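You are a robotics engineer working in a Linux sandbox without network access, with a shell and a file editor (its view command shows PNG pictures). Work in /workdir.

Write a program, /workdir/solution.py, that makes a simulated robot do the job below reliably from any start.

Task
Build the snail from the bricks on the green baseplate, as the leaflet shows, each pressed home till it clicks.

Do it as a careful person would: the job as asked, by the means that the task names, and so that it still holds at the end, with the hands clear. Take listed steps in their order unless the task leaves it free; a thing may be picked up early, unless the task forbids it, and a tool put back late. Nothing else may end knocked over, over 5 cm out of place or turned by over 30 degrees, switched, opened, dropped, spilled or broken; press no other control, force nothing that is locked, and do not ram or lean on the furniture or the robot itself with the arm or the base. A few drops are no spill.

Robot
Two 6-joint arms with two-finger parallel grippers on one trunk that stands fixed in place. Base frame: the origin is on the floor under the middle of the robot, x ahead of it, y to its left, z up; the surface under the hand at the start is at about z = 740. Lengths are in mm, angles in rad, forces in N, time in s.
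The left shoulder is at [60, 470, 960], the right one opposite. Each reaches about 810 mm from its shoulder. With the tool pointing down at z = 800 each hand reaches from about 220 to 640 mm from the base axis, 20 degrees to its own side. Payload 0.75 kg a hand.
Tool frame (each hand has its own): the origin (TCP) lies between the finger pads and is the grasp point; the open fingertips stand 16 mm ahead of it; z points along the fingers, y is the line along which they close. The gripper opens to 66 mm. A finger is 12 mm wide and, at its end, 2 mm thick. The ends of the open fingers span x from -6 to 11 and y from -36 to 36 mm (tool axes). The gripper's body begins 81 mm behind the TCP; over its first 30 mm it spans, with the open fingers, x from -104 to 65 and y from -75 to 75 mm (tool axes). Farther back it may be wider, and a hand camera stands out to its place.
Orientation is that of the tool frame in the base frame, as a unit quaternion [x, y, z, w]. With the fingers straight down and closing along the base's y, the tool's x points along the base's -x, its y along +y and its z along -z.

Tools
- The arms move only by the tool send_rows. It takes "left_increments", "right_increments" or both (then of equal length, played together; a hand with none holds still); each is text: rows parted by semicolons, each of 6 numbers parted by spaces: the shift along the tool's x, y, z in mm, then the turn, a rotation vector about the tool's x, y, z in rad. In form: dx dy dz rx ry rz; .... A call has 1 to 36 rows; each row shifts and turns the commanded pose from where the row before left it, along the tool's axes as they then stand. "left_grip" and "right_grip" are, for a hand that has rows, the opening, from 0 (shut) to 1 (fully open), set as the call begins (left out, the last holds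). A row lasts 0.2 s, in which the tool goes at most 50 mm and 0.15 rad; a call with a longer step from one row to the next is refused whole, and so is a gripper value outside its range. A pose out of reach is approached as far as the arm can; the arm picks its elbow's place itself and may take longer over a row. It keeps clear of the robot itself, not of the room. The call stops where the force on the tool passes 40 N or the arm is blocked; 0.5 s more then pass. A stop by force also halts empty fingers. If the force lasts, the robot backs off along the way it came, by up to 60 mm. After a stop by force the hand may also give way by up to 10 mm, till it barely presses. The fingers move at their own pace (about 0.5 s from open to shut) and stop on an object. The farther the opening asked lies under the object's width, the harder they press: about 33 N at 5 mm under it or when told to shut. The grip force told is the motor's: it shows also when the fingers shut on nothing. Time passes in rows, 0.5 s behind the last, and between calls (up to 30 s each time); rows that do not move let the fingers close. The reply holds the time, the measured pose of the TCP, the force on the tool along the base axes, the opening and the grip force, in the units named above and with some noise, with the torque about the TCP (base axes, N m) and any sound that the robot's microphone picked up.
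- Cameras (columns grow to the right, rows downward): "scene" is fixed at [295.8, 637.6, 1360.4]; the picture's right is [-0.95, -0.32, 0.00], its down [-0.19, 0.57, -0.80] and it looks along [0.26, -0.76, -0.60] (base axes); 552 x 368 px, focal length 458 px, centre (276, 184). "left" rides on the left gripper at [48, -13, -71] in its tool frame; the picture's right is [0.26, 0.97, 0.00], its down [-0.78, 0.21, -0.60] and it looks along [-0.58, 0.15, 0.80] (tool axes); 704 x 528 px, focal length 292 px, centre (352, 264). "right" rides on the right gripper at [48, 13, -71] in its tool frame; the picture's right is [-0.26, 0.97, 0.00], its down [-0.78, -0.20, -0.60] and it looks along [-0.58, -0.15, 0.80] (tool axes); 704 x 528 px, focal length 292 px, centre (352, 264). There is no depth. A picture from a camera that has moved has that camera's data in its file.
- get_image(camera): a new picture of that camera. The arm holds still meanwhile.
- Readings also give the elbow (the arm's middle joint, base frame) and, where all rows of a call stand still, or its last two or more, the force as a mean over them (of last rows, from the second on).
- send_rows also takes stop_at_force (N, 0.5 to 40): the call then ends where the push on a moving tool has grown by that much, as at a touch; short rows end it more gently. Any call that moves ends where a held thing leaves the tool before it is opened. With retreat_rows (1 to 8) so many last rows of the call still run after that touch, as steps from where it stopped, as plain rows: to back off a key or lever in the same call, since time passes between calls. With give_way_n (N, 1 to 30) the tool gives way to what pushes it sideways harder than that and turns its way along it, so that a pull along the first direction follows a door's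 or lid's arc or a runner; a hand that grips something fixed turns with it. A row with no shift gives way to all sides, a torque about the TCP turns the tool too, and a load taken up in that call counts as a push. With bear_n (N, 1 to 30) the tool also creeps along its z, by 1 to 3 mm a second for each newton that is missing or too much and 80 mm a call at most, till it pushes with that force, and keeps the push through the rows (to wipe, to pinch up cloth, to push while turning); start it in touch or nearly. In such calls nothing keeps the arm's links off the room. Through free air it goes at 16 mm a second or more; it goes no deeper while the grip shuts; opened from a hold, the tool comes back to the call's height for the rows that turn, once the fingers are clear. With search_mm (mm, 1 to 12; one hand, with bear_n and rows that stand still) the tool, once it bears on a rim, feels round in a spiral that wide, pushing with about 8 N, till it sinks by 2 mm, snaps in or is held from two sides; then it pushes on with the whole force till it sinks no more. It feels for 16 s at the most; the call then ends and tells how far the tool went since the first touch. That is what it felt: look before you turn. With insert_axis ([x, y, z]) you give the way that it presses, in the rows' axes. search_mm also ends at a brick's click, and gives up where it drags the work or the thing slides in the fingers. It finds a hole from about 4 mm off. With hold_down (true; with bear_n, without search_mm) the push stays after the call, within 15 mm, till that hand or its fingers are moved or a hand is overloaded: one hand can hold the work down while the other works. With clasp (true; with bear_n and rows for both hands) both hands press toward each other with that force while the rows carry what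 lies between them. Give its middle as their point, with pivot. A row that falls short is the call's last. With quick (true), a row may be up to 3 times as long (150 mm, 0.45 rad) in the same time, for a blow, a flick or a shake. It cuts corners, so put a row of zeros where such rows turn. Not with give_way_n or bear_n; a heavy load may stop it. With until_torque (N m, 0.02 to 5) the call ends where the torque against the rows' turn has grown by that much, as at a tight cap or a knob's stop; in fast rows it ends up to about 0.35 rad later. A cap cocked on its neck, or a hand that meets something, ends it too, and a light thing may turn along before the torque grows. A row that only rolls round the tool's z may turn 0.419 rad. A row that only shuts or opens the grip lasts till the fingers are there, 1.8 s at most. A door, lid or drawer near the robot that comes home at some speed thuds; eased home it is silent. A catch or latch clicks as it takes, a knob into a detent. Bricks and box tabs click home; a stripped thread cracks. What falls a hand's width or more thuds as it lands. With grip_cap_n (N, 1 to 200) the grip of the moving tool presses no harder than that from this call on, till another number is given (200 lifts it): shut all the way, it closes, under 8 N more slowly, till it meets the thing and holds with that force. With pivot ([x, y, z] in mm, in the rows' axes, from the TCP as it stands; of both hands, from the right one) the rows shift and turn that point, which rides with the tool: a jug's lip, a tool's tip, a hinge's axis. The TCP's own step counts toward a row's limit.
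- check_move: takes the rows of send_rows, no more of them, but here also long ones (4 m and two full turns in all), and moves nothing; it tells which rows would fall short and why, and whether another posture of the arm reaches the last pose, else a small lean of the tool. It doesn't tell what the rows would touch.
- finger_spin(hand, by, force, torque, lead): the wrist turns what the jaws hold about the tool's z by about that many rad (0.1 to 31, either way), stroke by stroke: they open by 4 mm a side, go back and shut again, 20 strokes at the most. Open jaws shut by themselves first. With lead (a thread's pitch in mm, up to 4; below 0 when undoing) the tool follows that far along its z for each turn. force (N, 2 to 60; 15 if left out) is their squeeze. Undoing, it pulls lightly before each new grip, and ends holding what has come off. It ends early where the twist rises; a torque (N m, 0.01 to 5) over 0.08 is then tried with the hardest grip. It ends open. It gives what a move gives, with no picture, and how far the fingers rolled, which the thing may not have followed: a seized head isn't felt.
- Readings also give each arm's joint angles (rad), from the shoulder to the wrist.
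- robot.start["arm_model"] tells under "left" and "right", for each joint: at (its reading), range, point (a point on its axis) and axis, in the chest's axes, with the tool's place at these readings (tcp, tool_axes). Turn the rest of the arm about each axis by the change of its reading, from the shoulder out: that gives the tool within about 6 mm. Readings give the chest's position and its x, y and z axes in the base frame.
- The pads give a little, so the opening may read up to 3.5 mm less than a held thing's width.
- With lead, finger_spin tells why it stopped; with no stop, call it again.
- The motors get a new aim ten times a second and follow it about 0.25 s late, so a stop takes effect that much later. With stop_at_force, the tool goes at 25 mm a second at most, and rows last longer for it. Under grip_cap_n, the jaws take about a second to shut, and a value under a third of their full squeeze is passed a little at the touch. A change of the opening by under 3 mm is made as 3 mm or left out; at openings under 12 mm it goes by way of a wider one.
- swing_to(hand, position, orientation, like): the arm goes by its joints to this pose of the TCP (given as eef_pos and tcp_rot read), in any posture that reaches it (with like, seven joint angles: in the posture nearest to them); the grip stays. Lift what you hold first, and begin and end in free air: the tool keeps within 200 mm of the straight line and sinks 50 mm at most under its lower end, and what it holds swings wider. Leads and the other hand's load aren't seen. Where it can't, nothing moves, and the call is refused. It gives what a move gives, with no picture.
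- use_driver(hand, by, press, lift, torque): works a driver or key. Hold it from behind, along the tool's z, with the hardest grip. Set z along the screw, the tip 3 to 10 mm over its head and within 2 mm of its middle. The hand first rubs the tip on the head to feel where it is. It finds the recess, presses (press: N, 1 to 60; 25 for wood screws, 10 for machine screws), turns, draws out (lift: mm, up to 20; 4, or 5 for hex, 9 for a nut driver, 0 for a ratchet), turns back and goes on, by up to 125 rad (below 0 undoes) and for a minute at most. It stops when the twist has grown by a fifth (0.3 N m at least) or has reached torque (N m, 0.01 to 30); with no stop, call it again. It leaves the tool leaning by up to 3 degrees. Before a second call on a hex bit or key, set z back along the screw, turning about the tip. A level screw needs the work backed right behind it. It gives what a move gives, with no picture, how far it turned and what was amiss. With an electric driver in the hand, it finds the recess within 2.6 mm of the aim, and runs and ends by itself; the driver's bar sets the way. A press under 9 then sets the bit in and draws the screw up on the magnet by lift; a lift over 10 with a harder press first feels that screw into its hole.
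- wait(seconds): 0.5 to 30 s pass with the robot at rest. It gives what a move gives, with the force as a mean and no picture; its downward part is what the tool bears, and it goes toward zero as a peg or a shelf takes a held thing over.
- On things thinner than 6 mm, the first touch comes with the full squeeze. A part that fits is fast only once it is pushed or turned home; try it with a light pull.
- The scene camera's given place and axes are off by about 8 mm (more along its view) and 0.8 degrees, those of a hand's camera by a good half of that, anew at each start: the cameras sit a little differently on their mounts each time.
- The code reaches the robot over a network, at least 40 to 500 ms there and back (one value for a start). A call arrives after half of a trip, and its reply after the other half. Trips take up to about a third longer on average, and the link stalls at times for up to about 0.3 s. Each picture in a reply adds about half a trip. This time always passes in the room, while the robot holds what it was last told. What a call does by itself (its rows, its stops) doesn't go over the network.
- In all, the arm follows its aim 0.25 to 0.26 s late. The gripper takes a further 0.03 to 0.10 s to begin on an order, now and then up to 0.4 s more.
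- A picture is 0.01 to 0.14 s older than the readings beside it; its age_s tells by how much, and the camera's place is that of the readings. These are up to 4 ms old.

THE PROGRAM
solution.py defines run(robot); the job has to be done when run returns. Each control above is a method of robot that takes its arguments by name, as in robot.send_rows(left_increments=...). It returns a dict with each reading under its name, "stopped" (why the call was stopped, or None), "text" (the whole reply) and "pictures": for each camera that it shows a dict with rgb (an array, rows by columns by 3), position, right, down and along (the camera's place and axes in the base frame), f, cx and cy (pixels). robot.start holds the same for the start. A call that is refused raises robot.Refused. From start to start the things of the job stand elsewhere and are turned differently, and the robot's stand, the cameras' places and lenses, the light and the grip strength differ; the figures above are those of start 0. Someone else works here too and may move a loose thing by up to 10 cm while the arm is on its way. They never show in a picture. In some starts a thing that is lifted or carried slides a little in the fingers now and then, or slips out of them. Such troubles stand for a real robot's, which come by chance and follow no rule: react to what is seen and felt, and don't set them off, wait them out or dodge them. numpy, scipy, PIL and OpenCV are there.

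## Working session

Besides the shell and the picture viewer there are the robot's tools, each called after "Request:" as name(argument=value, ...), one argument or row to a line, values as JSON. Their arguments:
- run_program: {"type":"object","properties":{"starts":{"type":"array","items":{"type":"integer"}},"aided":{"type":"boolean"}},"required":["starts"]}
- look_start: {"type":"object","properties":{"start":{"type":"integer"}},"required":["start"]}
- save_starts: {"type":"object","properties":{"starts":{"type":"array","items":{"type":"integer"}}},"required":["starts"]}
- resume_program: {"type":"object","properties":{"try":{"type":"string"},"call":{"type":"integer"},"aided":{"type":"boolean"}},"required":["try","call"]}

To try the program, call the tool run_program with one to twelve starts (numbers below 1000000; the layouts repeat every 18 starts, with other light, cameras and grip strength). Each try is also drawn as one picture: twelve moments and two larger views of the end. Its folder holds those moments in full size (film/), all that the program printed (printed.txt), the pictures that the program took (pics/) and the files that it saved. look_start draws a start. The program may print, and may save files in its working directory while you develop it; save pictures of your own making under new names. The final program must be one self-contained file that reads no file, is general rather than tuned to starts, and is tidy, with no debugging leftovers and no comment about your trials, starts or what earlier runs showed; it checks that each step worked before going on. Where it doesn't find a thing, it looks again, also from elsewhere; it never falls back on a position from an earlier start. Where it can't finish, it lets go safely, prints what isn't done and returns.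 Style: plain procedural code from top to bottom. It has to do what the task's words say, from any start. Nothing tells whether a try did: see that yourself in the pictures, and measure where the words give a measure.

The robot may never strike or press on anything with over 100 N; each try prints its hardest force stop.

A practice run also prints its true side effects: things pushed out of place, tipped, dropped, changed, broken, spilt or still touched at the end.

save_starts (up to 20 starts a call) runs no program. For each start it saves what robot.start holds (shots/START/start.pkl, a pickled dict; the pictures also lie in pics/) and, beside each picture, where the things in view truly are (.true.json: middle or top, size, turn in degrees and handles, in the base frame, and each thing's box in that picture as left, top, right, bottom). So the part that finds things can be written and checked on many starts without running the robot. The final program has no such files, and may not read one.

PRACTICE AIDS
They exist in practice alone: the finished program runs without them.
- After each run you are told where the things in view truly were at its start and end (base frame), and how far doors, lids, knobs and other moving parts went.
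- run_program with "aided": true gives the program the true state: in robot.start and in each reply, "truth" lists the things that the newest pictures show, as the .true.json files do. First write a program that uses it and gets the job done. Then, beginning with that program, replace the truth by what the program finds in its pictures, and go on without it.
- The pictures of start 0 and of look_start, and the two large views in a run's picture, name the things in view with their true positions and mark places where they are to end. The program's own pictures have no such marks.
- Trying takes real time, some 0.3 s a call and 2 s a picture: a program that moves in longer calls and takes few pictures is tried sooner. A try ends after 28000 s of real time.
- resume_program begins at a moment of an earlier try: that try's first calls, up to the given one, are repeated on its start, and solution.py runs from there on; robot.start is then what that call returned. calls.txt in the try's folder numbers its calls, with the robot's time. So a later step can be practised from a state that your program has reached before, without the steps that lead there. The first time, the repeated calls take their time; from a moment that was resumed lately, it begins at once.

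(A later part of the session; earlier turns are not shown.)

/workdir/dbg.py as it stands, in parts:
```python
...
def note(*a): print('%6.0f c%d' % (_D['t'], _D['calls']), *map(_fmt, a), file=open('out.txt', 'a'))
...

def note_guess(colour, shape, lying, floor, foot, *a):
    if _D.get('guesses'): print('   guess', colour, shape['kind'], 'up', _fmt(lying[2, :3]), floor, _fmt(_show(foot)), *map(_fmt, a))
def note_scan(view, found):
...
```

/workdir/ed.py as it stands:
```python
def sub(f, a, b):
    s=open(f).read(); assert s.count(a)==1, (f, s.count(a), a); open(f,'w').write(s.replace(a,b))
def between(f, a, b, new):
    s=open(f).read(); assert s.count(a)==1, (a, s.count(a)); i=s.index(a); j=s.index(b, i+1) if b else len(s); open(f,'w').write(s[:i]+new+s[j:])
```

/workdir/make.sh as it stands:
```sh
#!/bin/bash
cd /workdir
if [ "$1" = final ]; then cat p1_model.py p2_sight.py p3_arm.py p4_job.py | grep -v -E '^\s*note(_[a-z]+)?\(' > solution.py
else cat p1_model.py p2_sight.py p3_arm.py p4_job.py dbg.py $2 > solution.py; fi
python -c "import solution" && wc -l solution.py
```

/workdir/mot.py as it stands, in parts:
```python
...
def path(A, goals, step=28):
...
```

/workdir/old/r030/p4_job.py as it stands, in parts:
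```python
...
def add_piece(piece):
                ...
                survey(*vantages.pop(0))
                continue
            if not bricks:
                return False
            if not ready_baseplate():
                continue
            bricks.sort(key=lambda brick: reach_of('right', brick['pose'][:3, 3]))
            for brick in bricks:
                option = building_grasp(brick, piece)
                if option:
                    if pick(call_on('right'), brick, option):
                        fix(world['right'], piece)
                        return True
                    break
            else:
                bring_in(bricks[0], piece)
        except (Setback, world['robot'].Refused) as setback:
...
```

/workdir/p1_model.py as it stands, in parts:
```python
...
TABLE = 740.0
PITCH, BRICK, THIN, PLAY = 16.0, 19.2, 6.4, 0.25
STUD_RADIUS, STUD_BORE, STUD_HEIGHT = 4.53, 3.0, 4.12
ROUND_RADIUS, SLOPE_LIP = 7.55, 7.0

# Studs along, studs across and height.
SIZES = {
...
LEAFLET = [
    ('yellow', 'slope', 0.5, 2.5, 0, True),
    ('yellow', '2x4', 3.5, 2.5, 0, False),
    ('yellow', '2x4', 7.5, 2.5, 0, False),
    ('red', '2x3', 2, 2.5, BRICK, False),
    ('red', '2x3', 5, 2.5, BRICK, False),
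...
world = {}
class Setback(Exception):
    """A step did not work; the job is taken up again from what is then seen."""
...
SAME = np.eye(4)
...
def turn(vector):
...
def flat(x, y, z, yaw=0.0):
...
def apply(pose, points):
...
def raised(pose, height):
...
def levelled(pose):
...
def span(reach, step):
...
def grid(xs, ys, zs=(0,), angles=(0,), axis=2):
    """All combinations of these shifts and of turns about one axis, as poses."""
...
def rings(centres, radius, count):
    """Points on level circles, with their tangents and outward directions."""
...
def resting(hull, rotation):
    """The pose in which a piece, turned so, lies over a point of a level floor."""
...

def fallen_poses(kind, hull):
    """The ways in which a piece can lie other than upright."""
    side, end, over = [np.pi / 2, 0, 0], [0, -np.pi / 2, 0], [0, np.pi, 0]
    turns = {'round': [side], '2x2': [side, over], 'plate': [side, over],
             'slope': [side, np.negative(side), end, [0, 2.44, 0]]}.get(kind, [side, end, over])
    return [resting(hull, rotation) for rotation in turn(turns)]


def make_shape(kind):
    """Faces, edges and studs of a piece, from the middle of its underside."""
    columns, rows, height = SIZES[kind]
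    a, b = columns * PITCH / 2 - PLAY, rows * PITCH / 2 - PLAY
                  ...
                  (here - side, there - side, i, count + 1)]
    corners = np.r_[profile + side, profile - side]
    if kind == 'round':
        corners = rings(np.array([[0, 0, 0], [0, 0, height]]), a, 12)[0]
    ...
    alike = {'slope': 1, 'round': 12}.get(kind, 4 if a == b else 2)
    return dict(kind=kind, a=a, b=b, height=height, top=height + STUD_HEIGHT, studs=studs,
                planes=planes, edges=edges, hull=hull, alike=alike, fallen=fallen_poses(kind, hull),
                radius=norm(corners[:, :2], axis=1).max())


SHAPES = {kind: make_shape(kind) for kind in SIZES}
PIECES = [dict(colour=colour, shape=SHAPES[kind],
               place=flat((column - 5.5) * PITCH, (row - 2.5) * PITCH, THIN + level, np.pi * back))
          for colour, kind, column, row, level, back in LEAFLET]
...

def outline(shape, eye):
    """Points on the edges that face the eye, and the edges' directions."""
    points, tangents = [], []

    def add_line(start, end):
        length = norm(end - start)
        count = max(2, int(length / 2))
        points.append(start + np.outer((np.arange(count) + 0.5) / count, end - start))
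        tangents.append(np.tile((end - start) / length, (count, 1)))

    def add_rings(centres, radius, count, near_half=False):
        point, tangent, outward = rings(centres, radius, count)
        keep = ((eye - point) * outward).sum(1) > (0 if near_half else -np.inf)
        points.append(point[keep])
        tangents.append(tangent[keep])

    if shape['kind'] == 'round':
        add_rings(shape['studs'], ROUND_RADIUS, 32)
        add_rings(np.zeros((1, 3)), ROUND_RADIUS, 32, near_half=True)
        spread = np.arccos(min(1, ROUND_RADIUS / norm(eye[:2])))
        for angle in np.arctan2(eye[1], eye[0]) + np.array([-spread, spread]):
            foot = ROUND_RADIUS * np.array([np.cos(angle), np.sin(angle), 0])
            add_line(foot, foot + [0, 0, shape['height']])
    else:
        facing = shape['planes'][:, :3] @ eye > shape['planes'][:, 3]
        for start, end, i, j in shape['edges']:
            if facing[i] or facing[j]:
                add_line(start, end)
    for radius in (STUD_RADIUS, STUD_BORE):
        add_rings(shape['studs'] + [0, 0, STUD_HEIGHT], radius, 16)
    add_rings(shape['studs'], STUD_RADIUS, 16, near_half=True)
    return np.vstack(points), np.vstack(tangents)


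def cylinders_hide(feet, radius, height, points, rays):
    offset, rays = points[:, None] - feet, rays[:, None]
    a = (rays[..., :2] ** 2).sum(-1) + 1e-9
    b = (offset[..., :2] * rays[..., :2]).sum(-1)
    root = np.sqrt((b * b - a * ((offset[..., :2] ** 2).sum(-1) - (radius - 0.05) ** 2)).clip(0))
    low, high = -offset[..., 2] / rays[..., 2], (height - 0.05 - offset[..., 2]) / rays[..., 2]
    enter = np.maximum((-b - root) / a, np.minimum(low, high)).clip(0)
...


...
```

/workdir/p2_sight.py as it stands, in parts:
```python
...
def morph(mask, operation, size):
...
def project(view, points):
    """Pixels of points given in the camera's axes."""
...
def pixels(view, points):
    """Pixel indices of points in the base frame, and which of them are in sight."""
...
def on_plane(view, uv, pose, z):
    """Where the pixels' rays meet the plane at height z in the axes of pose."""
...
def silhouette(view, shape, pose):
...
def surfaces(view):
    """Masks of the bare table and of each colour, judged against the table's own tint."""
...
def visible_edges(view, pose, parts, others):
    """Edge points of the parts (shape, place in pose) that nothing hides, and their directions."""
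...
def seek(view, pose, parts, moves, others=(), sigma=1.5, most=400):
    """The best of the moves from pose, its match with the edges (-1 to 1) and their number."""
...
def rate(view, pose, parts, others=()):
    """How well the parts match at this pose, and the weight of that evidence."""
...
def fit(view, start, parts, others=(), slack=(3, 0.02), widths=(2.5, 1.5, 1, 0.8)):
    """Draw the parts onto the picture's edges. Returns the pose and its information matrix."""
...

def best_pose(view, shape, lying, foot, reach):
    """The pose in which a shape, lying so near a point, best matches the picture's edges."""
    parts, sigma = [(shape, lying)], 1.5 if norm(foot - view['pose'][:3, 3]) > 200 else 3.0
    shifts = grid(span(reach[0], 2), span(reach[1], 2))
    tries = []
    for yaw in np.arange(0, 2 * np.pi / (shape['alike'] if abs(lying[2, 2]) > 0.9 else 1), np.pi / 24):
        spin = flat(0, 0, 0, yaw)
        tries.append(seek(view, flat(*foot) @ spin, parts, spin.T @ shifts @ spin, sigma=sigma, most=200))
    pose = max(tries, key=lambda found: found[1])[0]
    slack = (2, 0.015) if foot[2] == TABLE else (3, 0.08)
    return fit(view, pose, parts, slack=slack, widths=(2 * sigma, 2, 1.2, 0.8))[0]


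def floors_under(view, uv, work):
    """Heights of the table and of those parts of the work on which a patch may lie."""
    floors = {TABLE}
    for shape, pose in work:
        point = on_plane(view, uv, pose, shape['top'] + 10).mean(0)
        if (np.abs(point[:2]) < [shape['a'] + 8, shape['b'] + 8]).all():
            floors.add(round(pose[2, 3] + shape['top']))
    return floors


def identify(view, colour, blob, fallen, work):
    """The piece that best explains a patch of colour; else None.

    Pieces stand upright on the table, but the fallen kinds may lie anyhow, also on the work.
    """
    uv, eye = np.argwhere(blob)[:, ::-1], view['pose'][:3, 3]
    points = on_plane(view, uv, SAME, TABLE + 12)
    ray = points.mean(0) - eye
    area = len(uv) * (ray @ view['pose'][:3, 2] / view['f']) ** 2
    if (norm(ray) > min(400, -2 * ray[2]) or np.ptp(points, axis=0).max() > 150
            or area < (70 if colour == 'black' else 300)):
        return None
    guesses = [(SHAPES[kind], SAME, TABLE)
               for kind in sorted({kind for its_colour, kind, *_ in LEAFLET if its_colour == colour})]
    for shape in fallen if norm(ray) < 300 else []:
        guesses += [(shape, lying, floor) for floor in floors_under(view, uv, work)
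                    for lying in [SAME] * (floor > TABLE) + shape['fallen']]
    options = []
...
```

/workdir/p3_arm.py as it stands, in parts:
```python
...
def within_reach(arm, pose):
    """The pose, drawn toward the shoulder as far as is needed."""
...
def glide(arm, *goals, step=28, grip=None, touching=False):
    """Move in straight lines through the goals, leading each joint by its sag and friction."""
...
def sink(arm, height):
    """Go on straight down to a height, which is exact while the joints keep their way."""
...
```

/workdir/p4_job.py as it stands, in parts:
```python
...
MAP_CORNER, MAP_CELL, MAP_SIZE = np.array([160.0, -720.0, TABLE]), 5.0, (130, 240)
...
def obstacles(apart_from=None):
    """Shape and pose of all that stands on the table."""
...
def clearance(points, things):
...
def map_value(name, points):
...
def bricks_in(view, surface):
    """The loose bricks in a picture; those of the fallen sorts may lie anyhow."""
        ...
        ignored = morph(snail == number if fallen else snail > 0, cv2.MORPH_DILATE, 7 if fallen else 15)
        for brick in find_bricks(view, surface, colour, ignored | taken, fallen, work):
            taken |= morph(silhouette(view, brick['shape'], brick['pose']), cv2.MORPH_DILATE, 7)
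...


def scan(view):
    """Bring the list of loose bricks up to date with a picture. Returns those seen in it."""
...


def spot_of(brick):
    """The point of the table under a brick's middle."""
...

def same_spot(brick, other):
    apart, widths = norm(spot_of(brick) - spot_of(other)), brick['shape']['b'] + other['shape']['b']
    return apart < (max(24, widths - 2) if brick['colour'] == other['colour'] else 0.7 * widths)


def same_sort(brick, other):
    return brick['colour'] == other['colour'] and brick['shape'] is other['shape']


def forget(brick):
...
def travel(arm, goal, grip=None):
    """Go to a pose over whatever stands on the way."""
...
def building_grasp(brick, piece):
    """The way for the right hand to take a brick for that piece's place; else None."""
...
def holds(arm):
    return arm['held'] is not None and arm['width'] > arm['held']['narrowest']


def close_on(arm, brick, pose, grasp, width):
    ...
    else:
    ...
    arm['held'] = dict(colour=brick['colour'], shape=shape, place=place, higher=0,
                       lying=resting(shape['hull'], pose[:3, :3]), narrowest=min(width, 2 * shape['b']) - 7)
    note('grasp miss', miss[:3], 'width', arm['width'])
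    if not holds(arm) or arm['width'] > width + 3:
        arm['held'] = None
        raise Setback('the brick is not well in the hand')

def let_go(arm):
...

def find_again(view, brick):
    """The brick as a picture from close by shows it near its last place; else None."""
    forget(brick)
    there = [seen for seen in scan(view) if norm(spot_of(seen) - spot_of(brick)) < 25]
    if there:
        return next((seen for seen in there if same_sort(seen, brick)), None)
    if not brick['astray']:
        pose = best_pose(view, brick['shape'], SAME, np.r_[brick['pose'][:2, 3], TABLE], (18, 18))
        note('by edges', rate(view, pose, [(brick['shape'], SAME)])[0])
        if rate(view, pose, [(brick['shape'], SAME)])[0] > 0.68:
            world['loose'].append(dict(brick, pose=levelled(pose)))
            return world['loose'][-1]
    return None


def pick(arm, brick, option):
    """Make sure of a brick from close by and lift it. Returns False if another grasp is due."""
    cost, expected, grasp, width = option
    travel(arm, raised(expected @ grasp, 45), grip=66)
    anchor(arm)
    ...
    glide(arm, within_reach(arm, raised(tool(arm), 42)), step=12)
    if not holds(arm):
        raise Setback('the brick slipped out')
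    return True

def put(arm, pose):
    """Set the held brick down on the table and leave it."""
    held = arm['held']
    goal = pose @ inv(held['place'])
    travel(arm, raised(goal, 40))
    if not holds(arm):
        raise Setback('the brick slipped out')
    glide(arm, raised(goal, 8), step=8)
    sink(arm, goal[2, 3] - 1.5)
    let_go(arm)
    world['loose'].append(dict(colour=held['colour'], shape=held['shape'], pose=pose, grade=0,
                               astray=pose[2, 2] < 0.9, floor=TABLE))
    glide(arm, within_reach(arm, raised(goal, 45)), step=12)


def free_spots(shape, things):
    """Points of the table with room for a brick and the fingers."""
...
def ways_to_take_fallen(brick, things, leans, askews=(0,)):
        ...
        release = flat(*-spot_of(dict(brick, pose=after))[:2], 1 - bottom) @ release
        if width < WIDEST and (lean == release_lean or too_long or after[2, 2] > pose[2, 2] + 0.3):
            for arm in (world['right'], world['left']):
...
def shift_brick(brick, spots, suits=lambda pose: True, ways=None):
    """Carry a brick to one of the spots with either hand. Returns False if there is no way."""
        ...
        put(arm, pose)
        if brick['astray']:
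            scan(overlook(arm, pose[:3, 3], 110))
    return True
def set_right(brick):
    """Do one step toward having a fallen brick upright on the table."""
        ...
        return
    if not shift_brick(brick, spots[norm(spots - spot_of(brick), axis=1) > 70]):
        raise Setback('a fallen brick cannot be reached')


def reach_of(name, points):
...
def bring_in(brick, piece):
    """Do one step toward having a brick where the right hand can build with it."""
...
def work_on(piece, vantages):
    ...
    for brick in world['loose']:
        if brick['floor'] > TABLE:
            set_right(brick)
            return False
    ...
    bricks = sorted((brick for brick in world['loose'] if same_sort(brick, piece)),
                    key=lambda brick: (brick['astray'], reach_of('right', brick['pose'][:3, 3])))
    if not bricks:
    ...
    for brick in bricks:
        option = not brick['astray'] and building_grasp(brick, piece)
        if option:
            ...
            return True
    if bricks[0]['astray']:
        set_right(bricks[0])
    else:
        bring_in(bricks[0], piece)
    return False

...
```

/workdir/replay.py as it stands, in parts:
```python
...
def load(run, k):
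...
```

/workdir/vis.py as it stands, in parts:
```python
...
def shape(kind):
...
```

View /workdir/v/a.jpg

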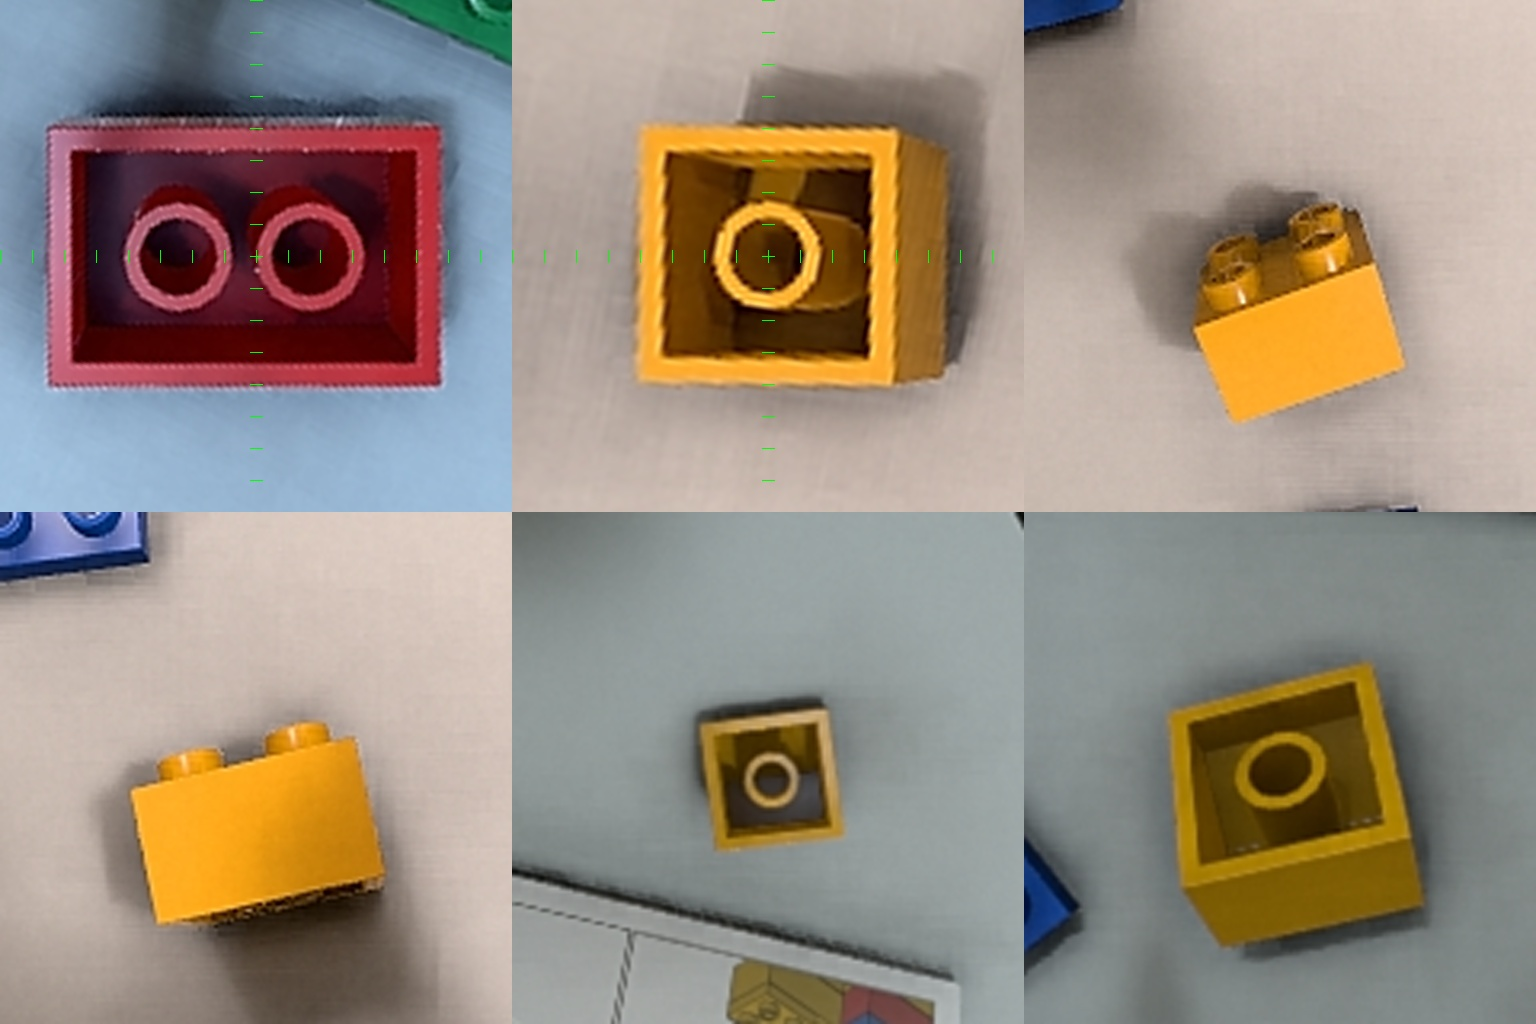

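```bash
cd /workdir; cat > v/e6.py <<'EOF'
import sys; sys.path.insert(0, '/workdir')
from ed import sub, between
f = 'p1_model.py'
sub(f, "ROUND_RADIUS, SLOPE_LIP = 7.55, 7.0\n", "ROUND_RADIUS, SLOPE_LIP = 7.55, 7.0\nWALL, TUBE_RADIUS, TUBE_BORE = 2.9, 6.6, 4.9\n")
sub(f, "    corners = np.r_[profile + side, profile - side]\n", """    hollow = np.array([[1, 1, 0], [1, -1, 0], [-1, -1, 0], [-1, 1, 0]]) * [a - WALL, b - WALL, 0]
    edges += [(hollow[i - 1], hollow[i], 0, 0) for i in range(4)]
    tubes = grid((np.arange(columns - 1) - (columns - 2) / 2) * PITCH, [0])[:, :3, 3]
    corners = np.r_[profile + side, profile - side]
""")
sub(f, "studs=studs,\n                planes=planes, edges=edges, hull=hull, alike=alike, fallen=fallen_poses(kind, hull),\n                radius=",
       "studs=studs,\n                tubes=tubes, planes=planes, edges=edges, hull=hull, alike=alike,\n                fallen=fallen_poses(kind, hull), radius=")
sub(f, """        add_rings(np.zeros((1, 3)), ROUND_RADIUS, 32, near_half=True)
""", """        add_rings(np.zeros((1, 3)), ROUND_RADIUS, 32, near_half=eye[2] > 0)
""")
sub(f, """                add_line(start, end)
    for radius""", """                add_line(start, end)
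        for radius in (TUBE_RADIUS, TUBE_BORE) if facing[0] else ():
            add_rings(shape['tubes'], radius, 20)
    for radius""")
EOF
python v/e6.py; ./make.sh dev; cat > v/t_fall.py <<'EOF'
import sys, time; sys.path.insert(0, '/workdir')
import numpy as np, cv2, replay, solution as S
run = int(sys.argv[1]); cases = [tuple(map(int, a.split(':'))) for a in sys.argv[2:] if ':' in a]
tiles = []
for s, k in cases:
    arm, view = replay.load('runs/%03d_start%d' % (run, s), k)
    S.world['room'] = np.full(S.MAP_SIZE[::-1], 50.)
    G = []; S.note_guess = lambda *a: G.append(a)
    t = time.time(); found = S.bricks_in(view, S.surfaces(view)); t = time.time() - t
    img = cv2.resize(view['rgb'][..., ::-1], None, fx=2, fy=2, interpolation=cv2.INTER_CUBIC); c = np.array([704, 400])
    for b in found:
        if not b['astray']: continue
        P, _ = S.visible_edges(view, b['pose'], [(b['shape'], S.SAME)], ())
        uv = S.project(view, S.apply(np.linalg.inv(view['pose']) @ b['pose'], P)) * 2 + .5; c = uv.mean(0).astype(int)
        for u, v in uv: cv2.circle(img, (int(u), int(v)), 1, (255, 0, 255), -1)
    print(s, k, '%.1fs' % t, '; '.join('%s %s %s z%.0f up%s m%.2f ev%.0f%s' % (b['colour'], b['shape']['kind'], np.round(S.spot_of(b)[:2]), b['pose'][2, 3], np.round(b['pose'][2, :3], 1), S.rate(view, b['pose'], [(b['shape'], S.SAME)])[0], b['evidence'], '*' * b['astray']) for b in found if b['astray'] or any(S.same_sort(b, p) for p in S.world['fallen'])))
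    if '-v' in sys.argv:
        for g in sorted(G, key=lambda g: -g[6] * g[7] ** 2)[:12]:
            if any(g[0] == p['colour'] for p in S.world['fallen']): print('    ', g[0], g[1]['kind'], np.round(g[2][2, :3], 1), g[3], np.round(g[4][:3, 3]), *('%.2f' % x for x in g[5:]))
    tile = cv2.copyMakeBorder(img, 200, 200, 200, 200, 0)[c[1]:c[1] + 400, c[0]:c[0] + 400].copy()
    cv2.putText(tile, '%d:%d' % (s, k), (5, 20), 0, .7, (0, 255, 0), 2); tiles.append(tile)
while len(tiles) % 4: tiles.append(tiles[0] * 0)
cv2.imwrite('v/a.jpg', np.vstack([np.hstack(tiles[i:i+4]) for i in range(0, len(tiles), 4)]))
EOF
python v/t_fall.py 31 2:84 2:85 2:86 5:40 5:41 10:61 10:62 13:62 13:63 13:65 13:66 13:70
```

```text
2015 solution.py
2 84 0.8s 
2 85 2.0s yellow 2x2 [ 493. -451.] z757 up[0. 1. 0.] m0.59 ev42*
2 86 0.8s yellow 2x2 [ 499. -451.] z765 up[-0.  0. -1.] m0.91 ev84*
5 40 4.4s yellow slope [ 367. -339.] z755 up[-0.6  0.  -0.8] m0.94 ev90*; white 2x2 [ 342. -248.] z741 up[0. 0. 1.] m0.86 ev113
5 41 1.8s yellow slope [589.  -3.] z755 up[-0.6  0.  -0.8] m0.92 ev68*
10 61 1.3s red 2x3 [328. -48.] z764 up[-0.  0. -1.] m0.94 ev130*
10 62 1.3s red 2x3 [328. -47.] z765 up[-0.  0. -1.] m0.96 ev112*
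13 62 1.1s 
13 63 1.1s red 2x3 [ 471. -404.] z762 up[1. 0. 0.] m0.49 ev72*
13 65 1.2s red 2x3 [ 480. -397.] z763 up[1. 0. 0.] m0.69 ev105*
13 66 0.9s red 2x3 [ 478. -395.] z764 up[1. 0. 0.] m0.73 ev112*
13 70 1.2s 
```

View /workdir/v/a.jpg

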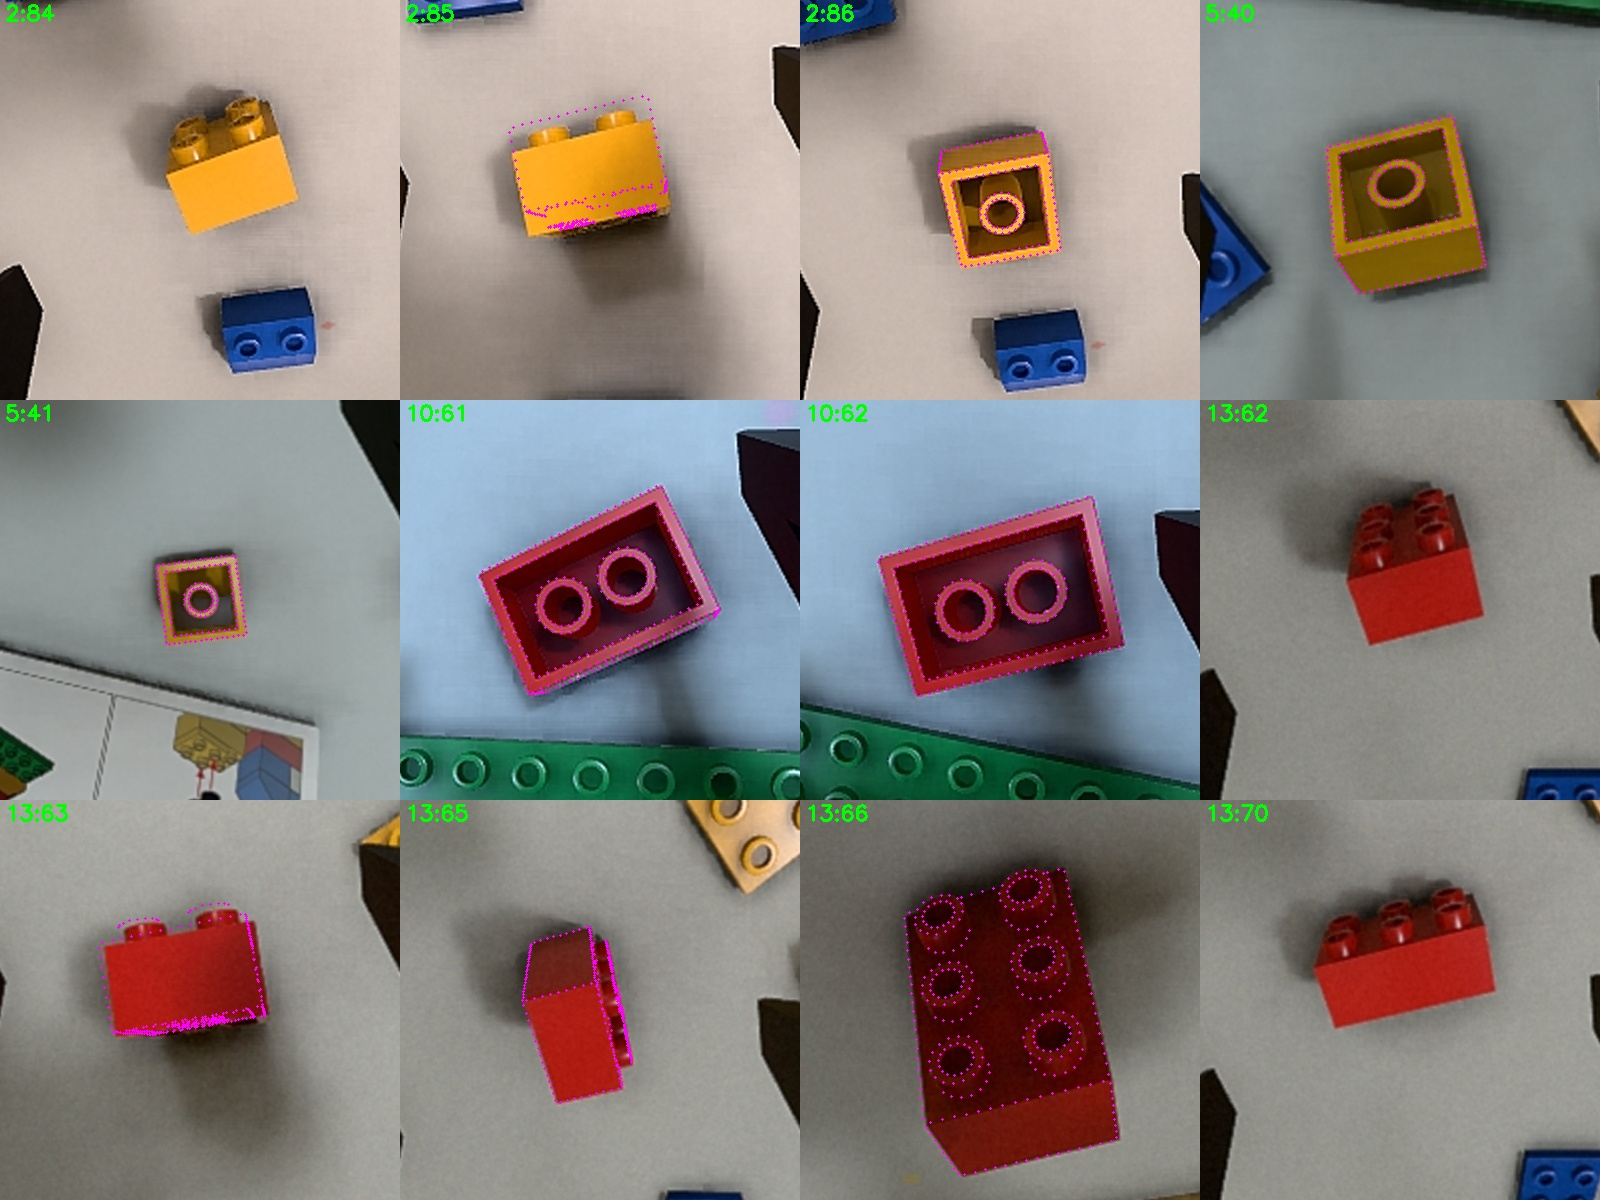

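```bash
cd /workdir; cat > v/e7.py <<'EOF'
import sys; sys.path.insert(0, '/workdir')
from ed import sub, between
f = 'p1_model.py'
between(f, 'def outline', 'def cylinders_hide', '''def outline(shape, eye):
    """Points on the edges that face the eye, and the edges' directions."""
    points, tangents = [], []
    edge_on = abs(eye[2] - shape['height'] / 2) < 0.4 * norm(eye)

    def add_line(start, end):
        length = norm(end - start)
        count = max(2, int(length / 2))
        points.append(start + np.outer((np.arange(count) + 0.5) / count, end - start))
        tangents.append(np.tile((end - start) / length, (count, 1)))

    def add_rings(centres, radius, count, near_half=False):
        point, tangent, outward = rings(centres, radius, count)
        keep = ((eye - point) * outward).sum(1) > (0 if near_half else -np.inf)
        points.append(point[keep])
        tangents.append(tangent[keep])

    def add_flanks(centre, radius, height):
        x, y, _ = eye - centre
        spread = np.arccos(min(1, radius / np.hypot(x, y)))
        for angle in np.arctan2(y, x) + np.array([-spread, spread]):
            foot = centre + radius * np.array([np.cos(angle), np.sin(angle), 0])
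            add_line(foot, foot + [0, 0, height])

    if shape['kind'] == 'round':
        add_rings(shape['studs'], ROUND_RADIUS, 16 if edge_on else 32)
        add_rings(np.zeros((1, 3)), ROUND_RADIUS, 16 if edge_on else 32, near_half=eye[2] > 0)
        add_flanks(np.zeros(3), ROUND_RADIUS, shape['height'])
    else:
        facing = shape['planes'][:, :3] @ eye > shape['planes'][:, 3]
        for start, end, i, j in shape['edges']:
            if facing[i] or facing[j]:
                add_line(start, end)
        if facing[0] and not edge_on:
            for i, corner in enumerate(shape['hollow']):
                add_line(shape['hollow'][i - 1], corner)
            for radius in (TUBE_RADIUS, TUBE_BORE):
                add_rings(shape['tubes'], radius, 20)
    if edge_on:
        add_rings(shape['studs'] + [0, 0, STUD_HEIGHT], STUD_RADIUS, 6)
        for stud in shape['studs']:
            add_flanks(stud, STUD_RADIUS, STUD_HEIGHT)
    else:
        for radius in (STUD_RADIUS, STUD_BORE):
            add_rings(shape['studs'] + [0, 0, STUD_HEIGHT], radius, 16)
        add_rings(shape['studs'], STUD_RADIUS, 16, near_half=True)
    return np.vstack(points), np.vstack(tangents)


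''')
sub(f, "    edges += [(hollow[i - 1], hollow[i], 0, 0) for i in range(4)]\n", "")
sub(f, "tubes=tubes, planes", "hollow=hollow, tubes=tubes, planes")
EOF
python v/e7.py; ./make.sh dev; python v/t_fall.py 31 2:84 2:85 13:62 13:63 13:65 13:70 13:64 13:67 -v
```

```text
2027 solution.py
2 84 0.7s yellow 2x2 [ 497. -450.] z757 up[0. 1. 0.] m0.75 ev32*
     yellow 2x2 [0. 1. 0.] 740.0 [ 499. -450.  741.] 0.76 40.12 0.97 1.00 0.91
     yellow 2x2 [-0.  0. -1.] 740.0 [ 496. -450.  739.] 0.35 0.28 0.87 1.00 0.93
     yellow 2x2 [0. 0. 1.] 740.0 [ 495. -451.  745.] 0.34 -3.44 0.85 1.00 0.91
     yellow slope [0. 0. 1.] 740.0 [ 498. -450.  740.] 0.30 -9.79 0.91 1.00 0.91
     yellow 2x4 [0. 0. 1.] 740.0 [ 496. -447.  741.] 0.13 -102.18 0.46 1.00 0.96
     yellow 2x3 [0. 0. 1.] 740.0 [ 496. -455.  741.] 0.18 -58.59 0.62 1.00 0.96
2 85 1.9s yellow 2x2 [ 497. -451.] z756 up[0. 1. 0.] m0.63 ev36*
     yellow plate [0. 0. 1.] 740.0 [ 386. -342.  740.] 0.89 96.49 1.00 0.71 0.98
     yellow 2x2 [0. 1. 0.] 740.0 [ 495. -451.  740.] 0.78 44.42 0.97 1.00 0.77
     yellow 2x2 [0. 0. 1.] 740.0 [ 393. -348.  736.] 0.65 57.74 0.69 0.70 1.00
     yellow 2x3 [0. 0. 1.] 740.0 [ 391. -340.  737.] 0.58 49.29 0.56 0.55 1.00
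     yellow slope [0. 0. 1.] 740.0 [ 395. -350.  740.] 0.44 11.54 0.69 0.66 0.99
     yellow 2x2 [-0.  0. -1.] 740.0 [ 403. -342.  740.] 0.37 3.91 0.52 0.90 0.82
13 62 1.1s red 2x3 [ 471. -402.] z764 up[1. 0. 0.] m0.76 ev48*
     red 2x3 [1. 0. 0.] 740.0 [ 473. -402.  740.] 0.76 61.04 0.96 1.00 0.93
13 63 1.0s red 2x3 [ 471. -403.] z762 up[1. 0. 0.] m0.58 ev34*
     red 2x3 [1. 0. 0.] 740.0 [ 469. -403.  738.] 0.71 43.69 0.97 1.00 0.94
     red 2x3 [0. 1. 0.] 740.0 [ 470. -411.  743.] 0.34 -0.88 0.75 1.00 0.92
13 65 1.1s red 2x3 [ 480. -396.] z763 up[1. 0. 0.] m0.71 ev47*
     red 2x3 [1. 0. 0.] 740.0 [ 479. -394.  739.] 0.71 57.23 0.98 1.00 0.95
13 70 1.1s red 2x3 [ 483. -404.] z755 up[0. 1. 0.] m0.74 ev38*
     red 2x3 [0. 1. 0.] 740.0 [ 485. -404.  739.] 0.74 49.83 0.95 1.00 0.90
13 64 2.3s red 2x3 [ 471. -403.] z764 up[1. 0. 0.] m0.79 ev58*
     red 2x3 [1. 0. 0.] 740.0 [ 469. -403.  741.] 0.81 72.73 0.97 1.00 0.97
     red 2x3 [0. 1. 0.] 740.0 [ 469. -409.  735.] 0.50 24.61 0.93 1.00 0.89
     red slope [0. 0. 1.] 740.0 [ 466. -420.  743.] 0.30 -9.35 0.87 1.00 0.68
13 67 1.2s red 2x3 [ 473. -406.] z764 up[-0.  0. -1.] m0.93 ev123*
     red 2x3 [-0.  0. -1.] 740.0 [ 473. -406.  741.] 0.93 146.10 1.00 1.00 0.94
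     red 2x3 [0. 0. 1.] 740.0 [ 473. -406.  744.] 0.46 36.89 1.00 1.00 0.92
```

```bash
cd /workdir; cat > v/e8.py <<'EOF'
import sys; sys.path.insert(0, '/workdir')
from ed import sub, between
f = 'p1_model.py'
between(f, 'def fallen_poses', 'def make_shape', '''def fallen_poses(kind, hull, alike):
    """The ways in which a piece can lie other than upright: on another face, or leaning."""
    side, end, over = turn([[np.pi / 2, 0, 0], [0, -np.pi / 2, 0], [0, np.pi, 0]])
    rotations = {'round': [side], '2x2': [side, over], 'plate': [side, over],
                 'slope': [side, side.T, end, turn([0, 2.44, 0])]}.get(kind, [side, end, over])
    for tilt, yaw in itertools.product((0.35, 0.75, 2.4, 2.8), np.arange(0, 6.2 / alike, np.pi / 2)):
        rotations.append(turn([0, tilt, 0]) @ turn([0, 0, yaw]))
    return [resting(hull, rotation) for rotation in rotations]


''')
sub(f, "fallen_poses(kind, hull), radius", "fallen_poses(kind, hull, alike), radius")
f = 'p2_sight.py'
between(f, 'def best_pose', None, '''def best_pose(view, shape, lying, foot, reach):
    """The pose of the point under a shape that, lying so, best matches the picture's edges."""
    parts, sigma = [(shape, lying)], 1.5 if norm(foot - view['pose'][:3, 3]) > 200 else 3.0
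    shifts, tries = grid(span(reach[0], 2), span(reach[1], 2)), []
    for yaw in np.arange(0, 2 * np.pi / (shape['alike'] if abs(lying[2, 2]) > 0.99 else 1), np.pi / 24):
        spin = flat(0, 0, 0, yaw)
        tries.append(seek(view, flat(*foot) @ spin, parts, spin.T @ shifts @ spin, sigma=sigma, most=200))
    pose = max(tries, key=lambda found: found[1])[0]
    slack = (2, 0.015) if foot[2] == TABLE and lying is SAME else (3, 0.08)
    return fit(view, pose, parts, slack=slack, widths=(2 * sigma, 2, 1.2, 0.8))[0]


def floors_under(view, uv, things):
    """Heights of the table and of the things on which a patch may lie."""
    floors = {TABLE}
    for shape, pose in things:
        point = on_plane(view, uv, pose, shape['top'] + 10).mean(0)
        if pose[2, 2] > 0.99 and (np.abs(point[:2]) < [shape['a'] + 8, shape['b'] + 8]).all():
            floors.add(round(pose[2, 3] + shape['top']))
    return sorted(floors)


def try_guess(view, blob, ignored, shape, lying, floor):
    """How well a shape that lies so on a floor explains a patch: as a brick, or None."""
    eye, astray = view['pose'][:3, 3], lying is not SAME or floor > TABLE
    tall = apply(lying, shape['hull'])[:, 2].max()
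    points = on_plane(view, np.argwhere(blob)[:, ::-1], SAME, floor + max(12, 0.6 * tall))
    reach = (np.ptp(points, axis=0) / 2 - shape['b']).clip(16 if floor > TABLE else 8, 26 if astray else None)
    foot = best_pose(view, shape, lying, np.r_[points.mean(0)[:2], floor], reach)
    pose = foot @ lying
    match, evidence = rate(view, pose, [(shape, SAME)])
    area = silhouette(view, shape, pose) & ~view['mask'] & ~ignored
    filled, explained = (area & blob).sum() / max(1, area.sum()), (area & blob).sum() / blob.sum()
    whole = pixels(view, apply(pose, outline(shape, apply(inv(pose), eye))[0]))[1].mean()
    grounded = 1 - ((foot[2, 3] - floor) / 11) ** 2
    note_guess(shape, lying, floor, foot, match, evidence, filled, whole, explained)
    if match < (0.58 if astray else 0.5) or filled < 0.5 or grounded < 0.4:
        return None
    return dict(shape=shape, pose=pose if astray else levelled(pose), astray=astray, floor=floor,
                whole=whole, grade=whole ** 4 / norm(points.mean(0) - eye),
                sure=match > 0.78 and explained > 0.85 and grounded > 0.9,
                evidence=evidence * filled ** 2 * grounded * (0.85 if astray else 1))


def identify(view, colour, blob, ignored, fallen, things):
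    """The piece that best explains a patch of colour; else None.

    Pieces stand upright on the table, but the fallen shapes may lie anyhow, also on the things.
    """
    uv = np.argwhere(blob)[:, ::-1]
    points = on_plane(view, uv, SAME, TABLE + 12)
    ray = points.mean(0) - view['pose'][:3, 3]
    area = len(uv) * (ray @ view['pose'][:3, 2] / view['f']) ** 2
    if (norm(ray) > min(400, -2 * ray[2]) or np.ptp(points, axis=0).max() > 150
            or area < (70 if colour == 'black' else 300)):
        return None
    kinds = sorted({kind for its_colour, kind, *_ in LEAFLET if its_colour == colour})
    options = [try_guess(view, blob, ignored, SHAPES[kind], SAME, TABLE) for kind in kinds]
    for shape in fallen if norm(ray) < 300 else []:
        for lying, floor in itertools.product([SAME] + shape['fallen'], floors_under(view, uv, things)):
            if (lying is not SAME or floor > TABLE) and not any(option['sure'] for option in options if option):
                options.append(try_guess(view, blob, ignored, shape, lying, floor))
    best = max(filter(None, options), key=lambda option: option['evidence'], default=None)
    if best and best['whole'] > (0.9 if best['astray'] else 0.8):
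        return dict(best, colour=colour)
    return None


def find_bricks(view, surface, colour, ignored, fallen, things):
    """The pieces of a colour in the picture, outside the ignored pixels."""
    found = []
    mask = morph(surface[colour] & ~ignored, cv2.MORPH_CLOSE, 13 if colour in ('black', 'white') else 5)
    for _ in range(2):
        count, labels = cv2.connectedComponents(np.uint8(morph(mask, cv2.MORPH_OPEN, 3)))
        mask = np.zeros_like(mask)
        for blob in (labels == k for k in range(1, count)):
            brick = identify(view, colour, blob, ignored, fallen, things)
            if brick:
                area = morph(silhouette(view, brick['shape'], brick['pose']), cv2.MORPH_DILATE, 7)
                around = morph(area, cv2.MORPH_DILATE, 25) & ~area & ~view['mask']
                if brick['astray'] or surface['table'][around].sum() > 0.15 * around.sum():
                    found.append(brick)
                mask |= blob & ~area
    return found


''')
f = 'p4_job.py'
between(f, "        for brick in find_bricks(", "def scan", '''        for brick in find_bricks(view, surface, colour, ignored | taken, fallen, obstacles()):
            taken |= morph(silhouette(view, brick['shape'], brick['pose']), cv2.MORPH_DILATE, 7)
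            spot = spot_of(brick)[None]
            if brick['astray']:
                core = apply(brick['pose'], brick['shape']['hull'].mean(0, keepdims=True))
                possible = map_value('room', spot)[0] > 0 and clearance(core, work) > 0
            else:
                possible = clearance(spot, work[:1]) > 4
            if possible:
                found.append(brick)
    return found


''')
between(f, "def same_spot", "def same_sort", '''def same_spot(brick, other):
    apart, widths = norm(spot_of(brick) - spot_of(other)), brick['shape']['b'] + other['shape']['b']
    if brick['astray'] or other['astray']:
        return same_sort(brick, other) and apart < 24
    return apart < (max(24, widths - 2) if brick['colour'] == other['colour'] else 0.7 * widths)


''')
between(f, "def find_again", "def pick(", '''def find_again(view, brick):
    """The brick as a picture from close by shows it near its last place; else None."""
    forget(brick)
    there = [seen for seen in scan(view) if norm(spot_of(seen) - spot_of(brick)) < 25
             and (seen['colour'] == brick['colour'] or not brick['astray'])]
    if there:
        return next((seen for seen in there if same_sort(seen, brick)), None)
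    shape = brick['shape']
    lying = resting(shape['hull'], brick['pose'][:3, :3]) if brick['astray'] else SAME
    foot = np.r_[spot_of(brick)[:2], brick['floor']]
    pose = best_pose(view, shape, lying, foot, (18, 18)) @ lying
    note('by edges', rate(view, pose, [(shape, SAME)])[0])
    if rate(view, pose, [(shape, SAME)])[0] < 0.68:
        return None
    world['loose'].append(dict(brick, pose=pose if brick['astray'] else levelled(pose)))
    return world['loose'][-1]


''')
between(f, "def put(arm", "def free_spots", '''def put(arm, pose):
    """Set the held brick down on the table and leave it."""
    held = arm['held']
    goal = pose @ inv(held['place'])
    travel(arm, raised(goal, 40))
    if not holds(arm):
        raise Setback('the brick slipped out')
    world['loose'].append(dict(colour=held['colour'], shape=held['shape'], pose=pose, grade=0,
                               astray=pose[2, 2] < 0.9, floor=TABLE))
    glide(arm, raised(goal, 8), step=5)
    sink(arm, goal[2, 3] - 1.5)
    let_go(arm)
    glide(arm, within_reach(arm, raised(goal, 45)), step=12)


''')
sub(f, "    return arm['held'] is not None and arm['width'] > arm['held']['narrowest']", "    held = arm['held']\n    return held is not None and held['narrowest'] < arm['width'] < held['widest']")
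sub(f, """lying=resting(shape['hull'], pose[:3, :3]), narrowest=min(width, 2 * shape['b']) - 7)""", """lying=resting(shape['hull'], pose[:3, :3]),
                       narrowest=min(width, 2 * shape['b']) - 7, widest=width + 3)""")
sub(f, """    if not holds(arm) or arm['width'] > width + 3:
        arm['held'] = None
        raise""", """    if not holds(arm):
        raise""")
sub(f, "after[2, 2] > pose[2, 2] + 0.3):", "after[2, 2] > (-0.5 if pose[2, 2] < -0.85 else 0.5)):")
sub(f, """    if not shift_brick(brick, spots[norm(spots - spot_of(brick), axis=1) > 70]):
""", """    if not shift_brick(brick, spots[norm(spots - spot_of(brick), axis=1) > 70]):
        forget(brick)
""")
sub(f, "        if brick['floor'] > TABLE:\n            set_right(brick)", "        if brick['astray']:\n            set_right(brick)")
sub(f, "key=lambda brick: (brick['astray'], reach_of('right', brick['pose'][:3, 3])))", "key=lambda brick: reach_of('right', spot_of(brick)))")
sub(f, "option = not brick['astray'] and building_grasp(brick, piece)", "option = building_grasp(brick, piece)")
sub(f, """    if bricks[0]['astray']:
        set_right(bricks[0])
    else:
        bring_in(bricks[0], piece)
""", "    bring_in(bricks[0], piece)\n")
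sub('dbg.py', "def note_guess(colour, shape,", "def note_guess(shape,"); sub('dbg.py', "'   guess', colour, ", "'   guess', ")
s = open('v/t_fall.py').read()
s = s[:s.index("        for g in sorted(G")] + """        for g in sorted(G, key=lambda g: -g[5] * g[6] ** 2)[:7]: print('    ', g[0]['kind'], np.round(g[1][2, :3], 1), g[2], np.round(g[3][:3, 3]), *('%.2f' % x for x in g[4:]))
""" + s[s.index("    tile = "):]
s = s.replace("    G = []", "    if '-f' in sys.argv: S.world['fallen'] = [S.PIECES[len(S.world['built'])]]\n    G = []")
open('v/t_fall.py', 'w').write(s)
EOF
python v/e8.py; ./make.sh dev; python lint.py; python v/t_fall.py 31 0:49 0:50 0:52 0:91 9:51 9:52 9:53 9:54 5:117 5:118 5:124 5:131 -f
```

```text
2044 solution.py
never used: ['make_shape']
0 49 1.6s 
0 50 7.7s 
0 52 1.8s yellow 2x4 [433. -66.] z764 up[-0. -0.  1.] m0.85 ev175*
0 91 3.8s yellow 2x4 [432. -66.] z765 up[0. 0. 1.] m0.86 ev198*
9 51 5.5s yellow slope [ 397. -237.] z750 up[-0.  0.  1.] m0.84 ev67*
9 52 6.0s yellow 2x4 [ 340. -418.] z743 up[0. 0. 1.] m0.86 ev209
9 53 2.3s 
9 54 3.7s 
5 117 1.0s 
5 118 1.2s 
5 124 0.7s 
5 131 1.0s red 2x2 [ 408. -302.] z790 up[-0.2 -0.   1. ] m0.84 ev84*
```

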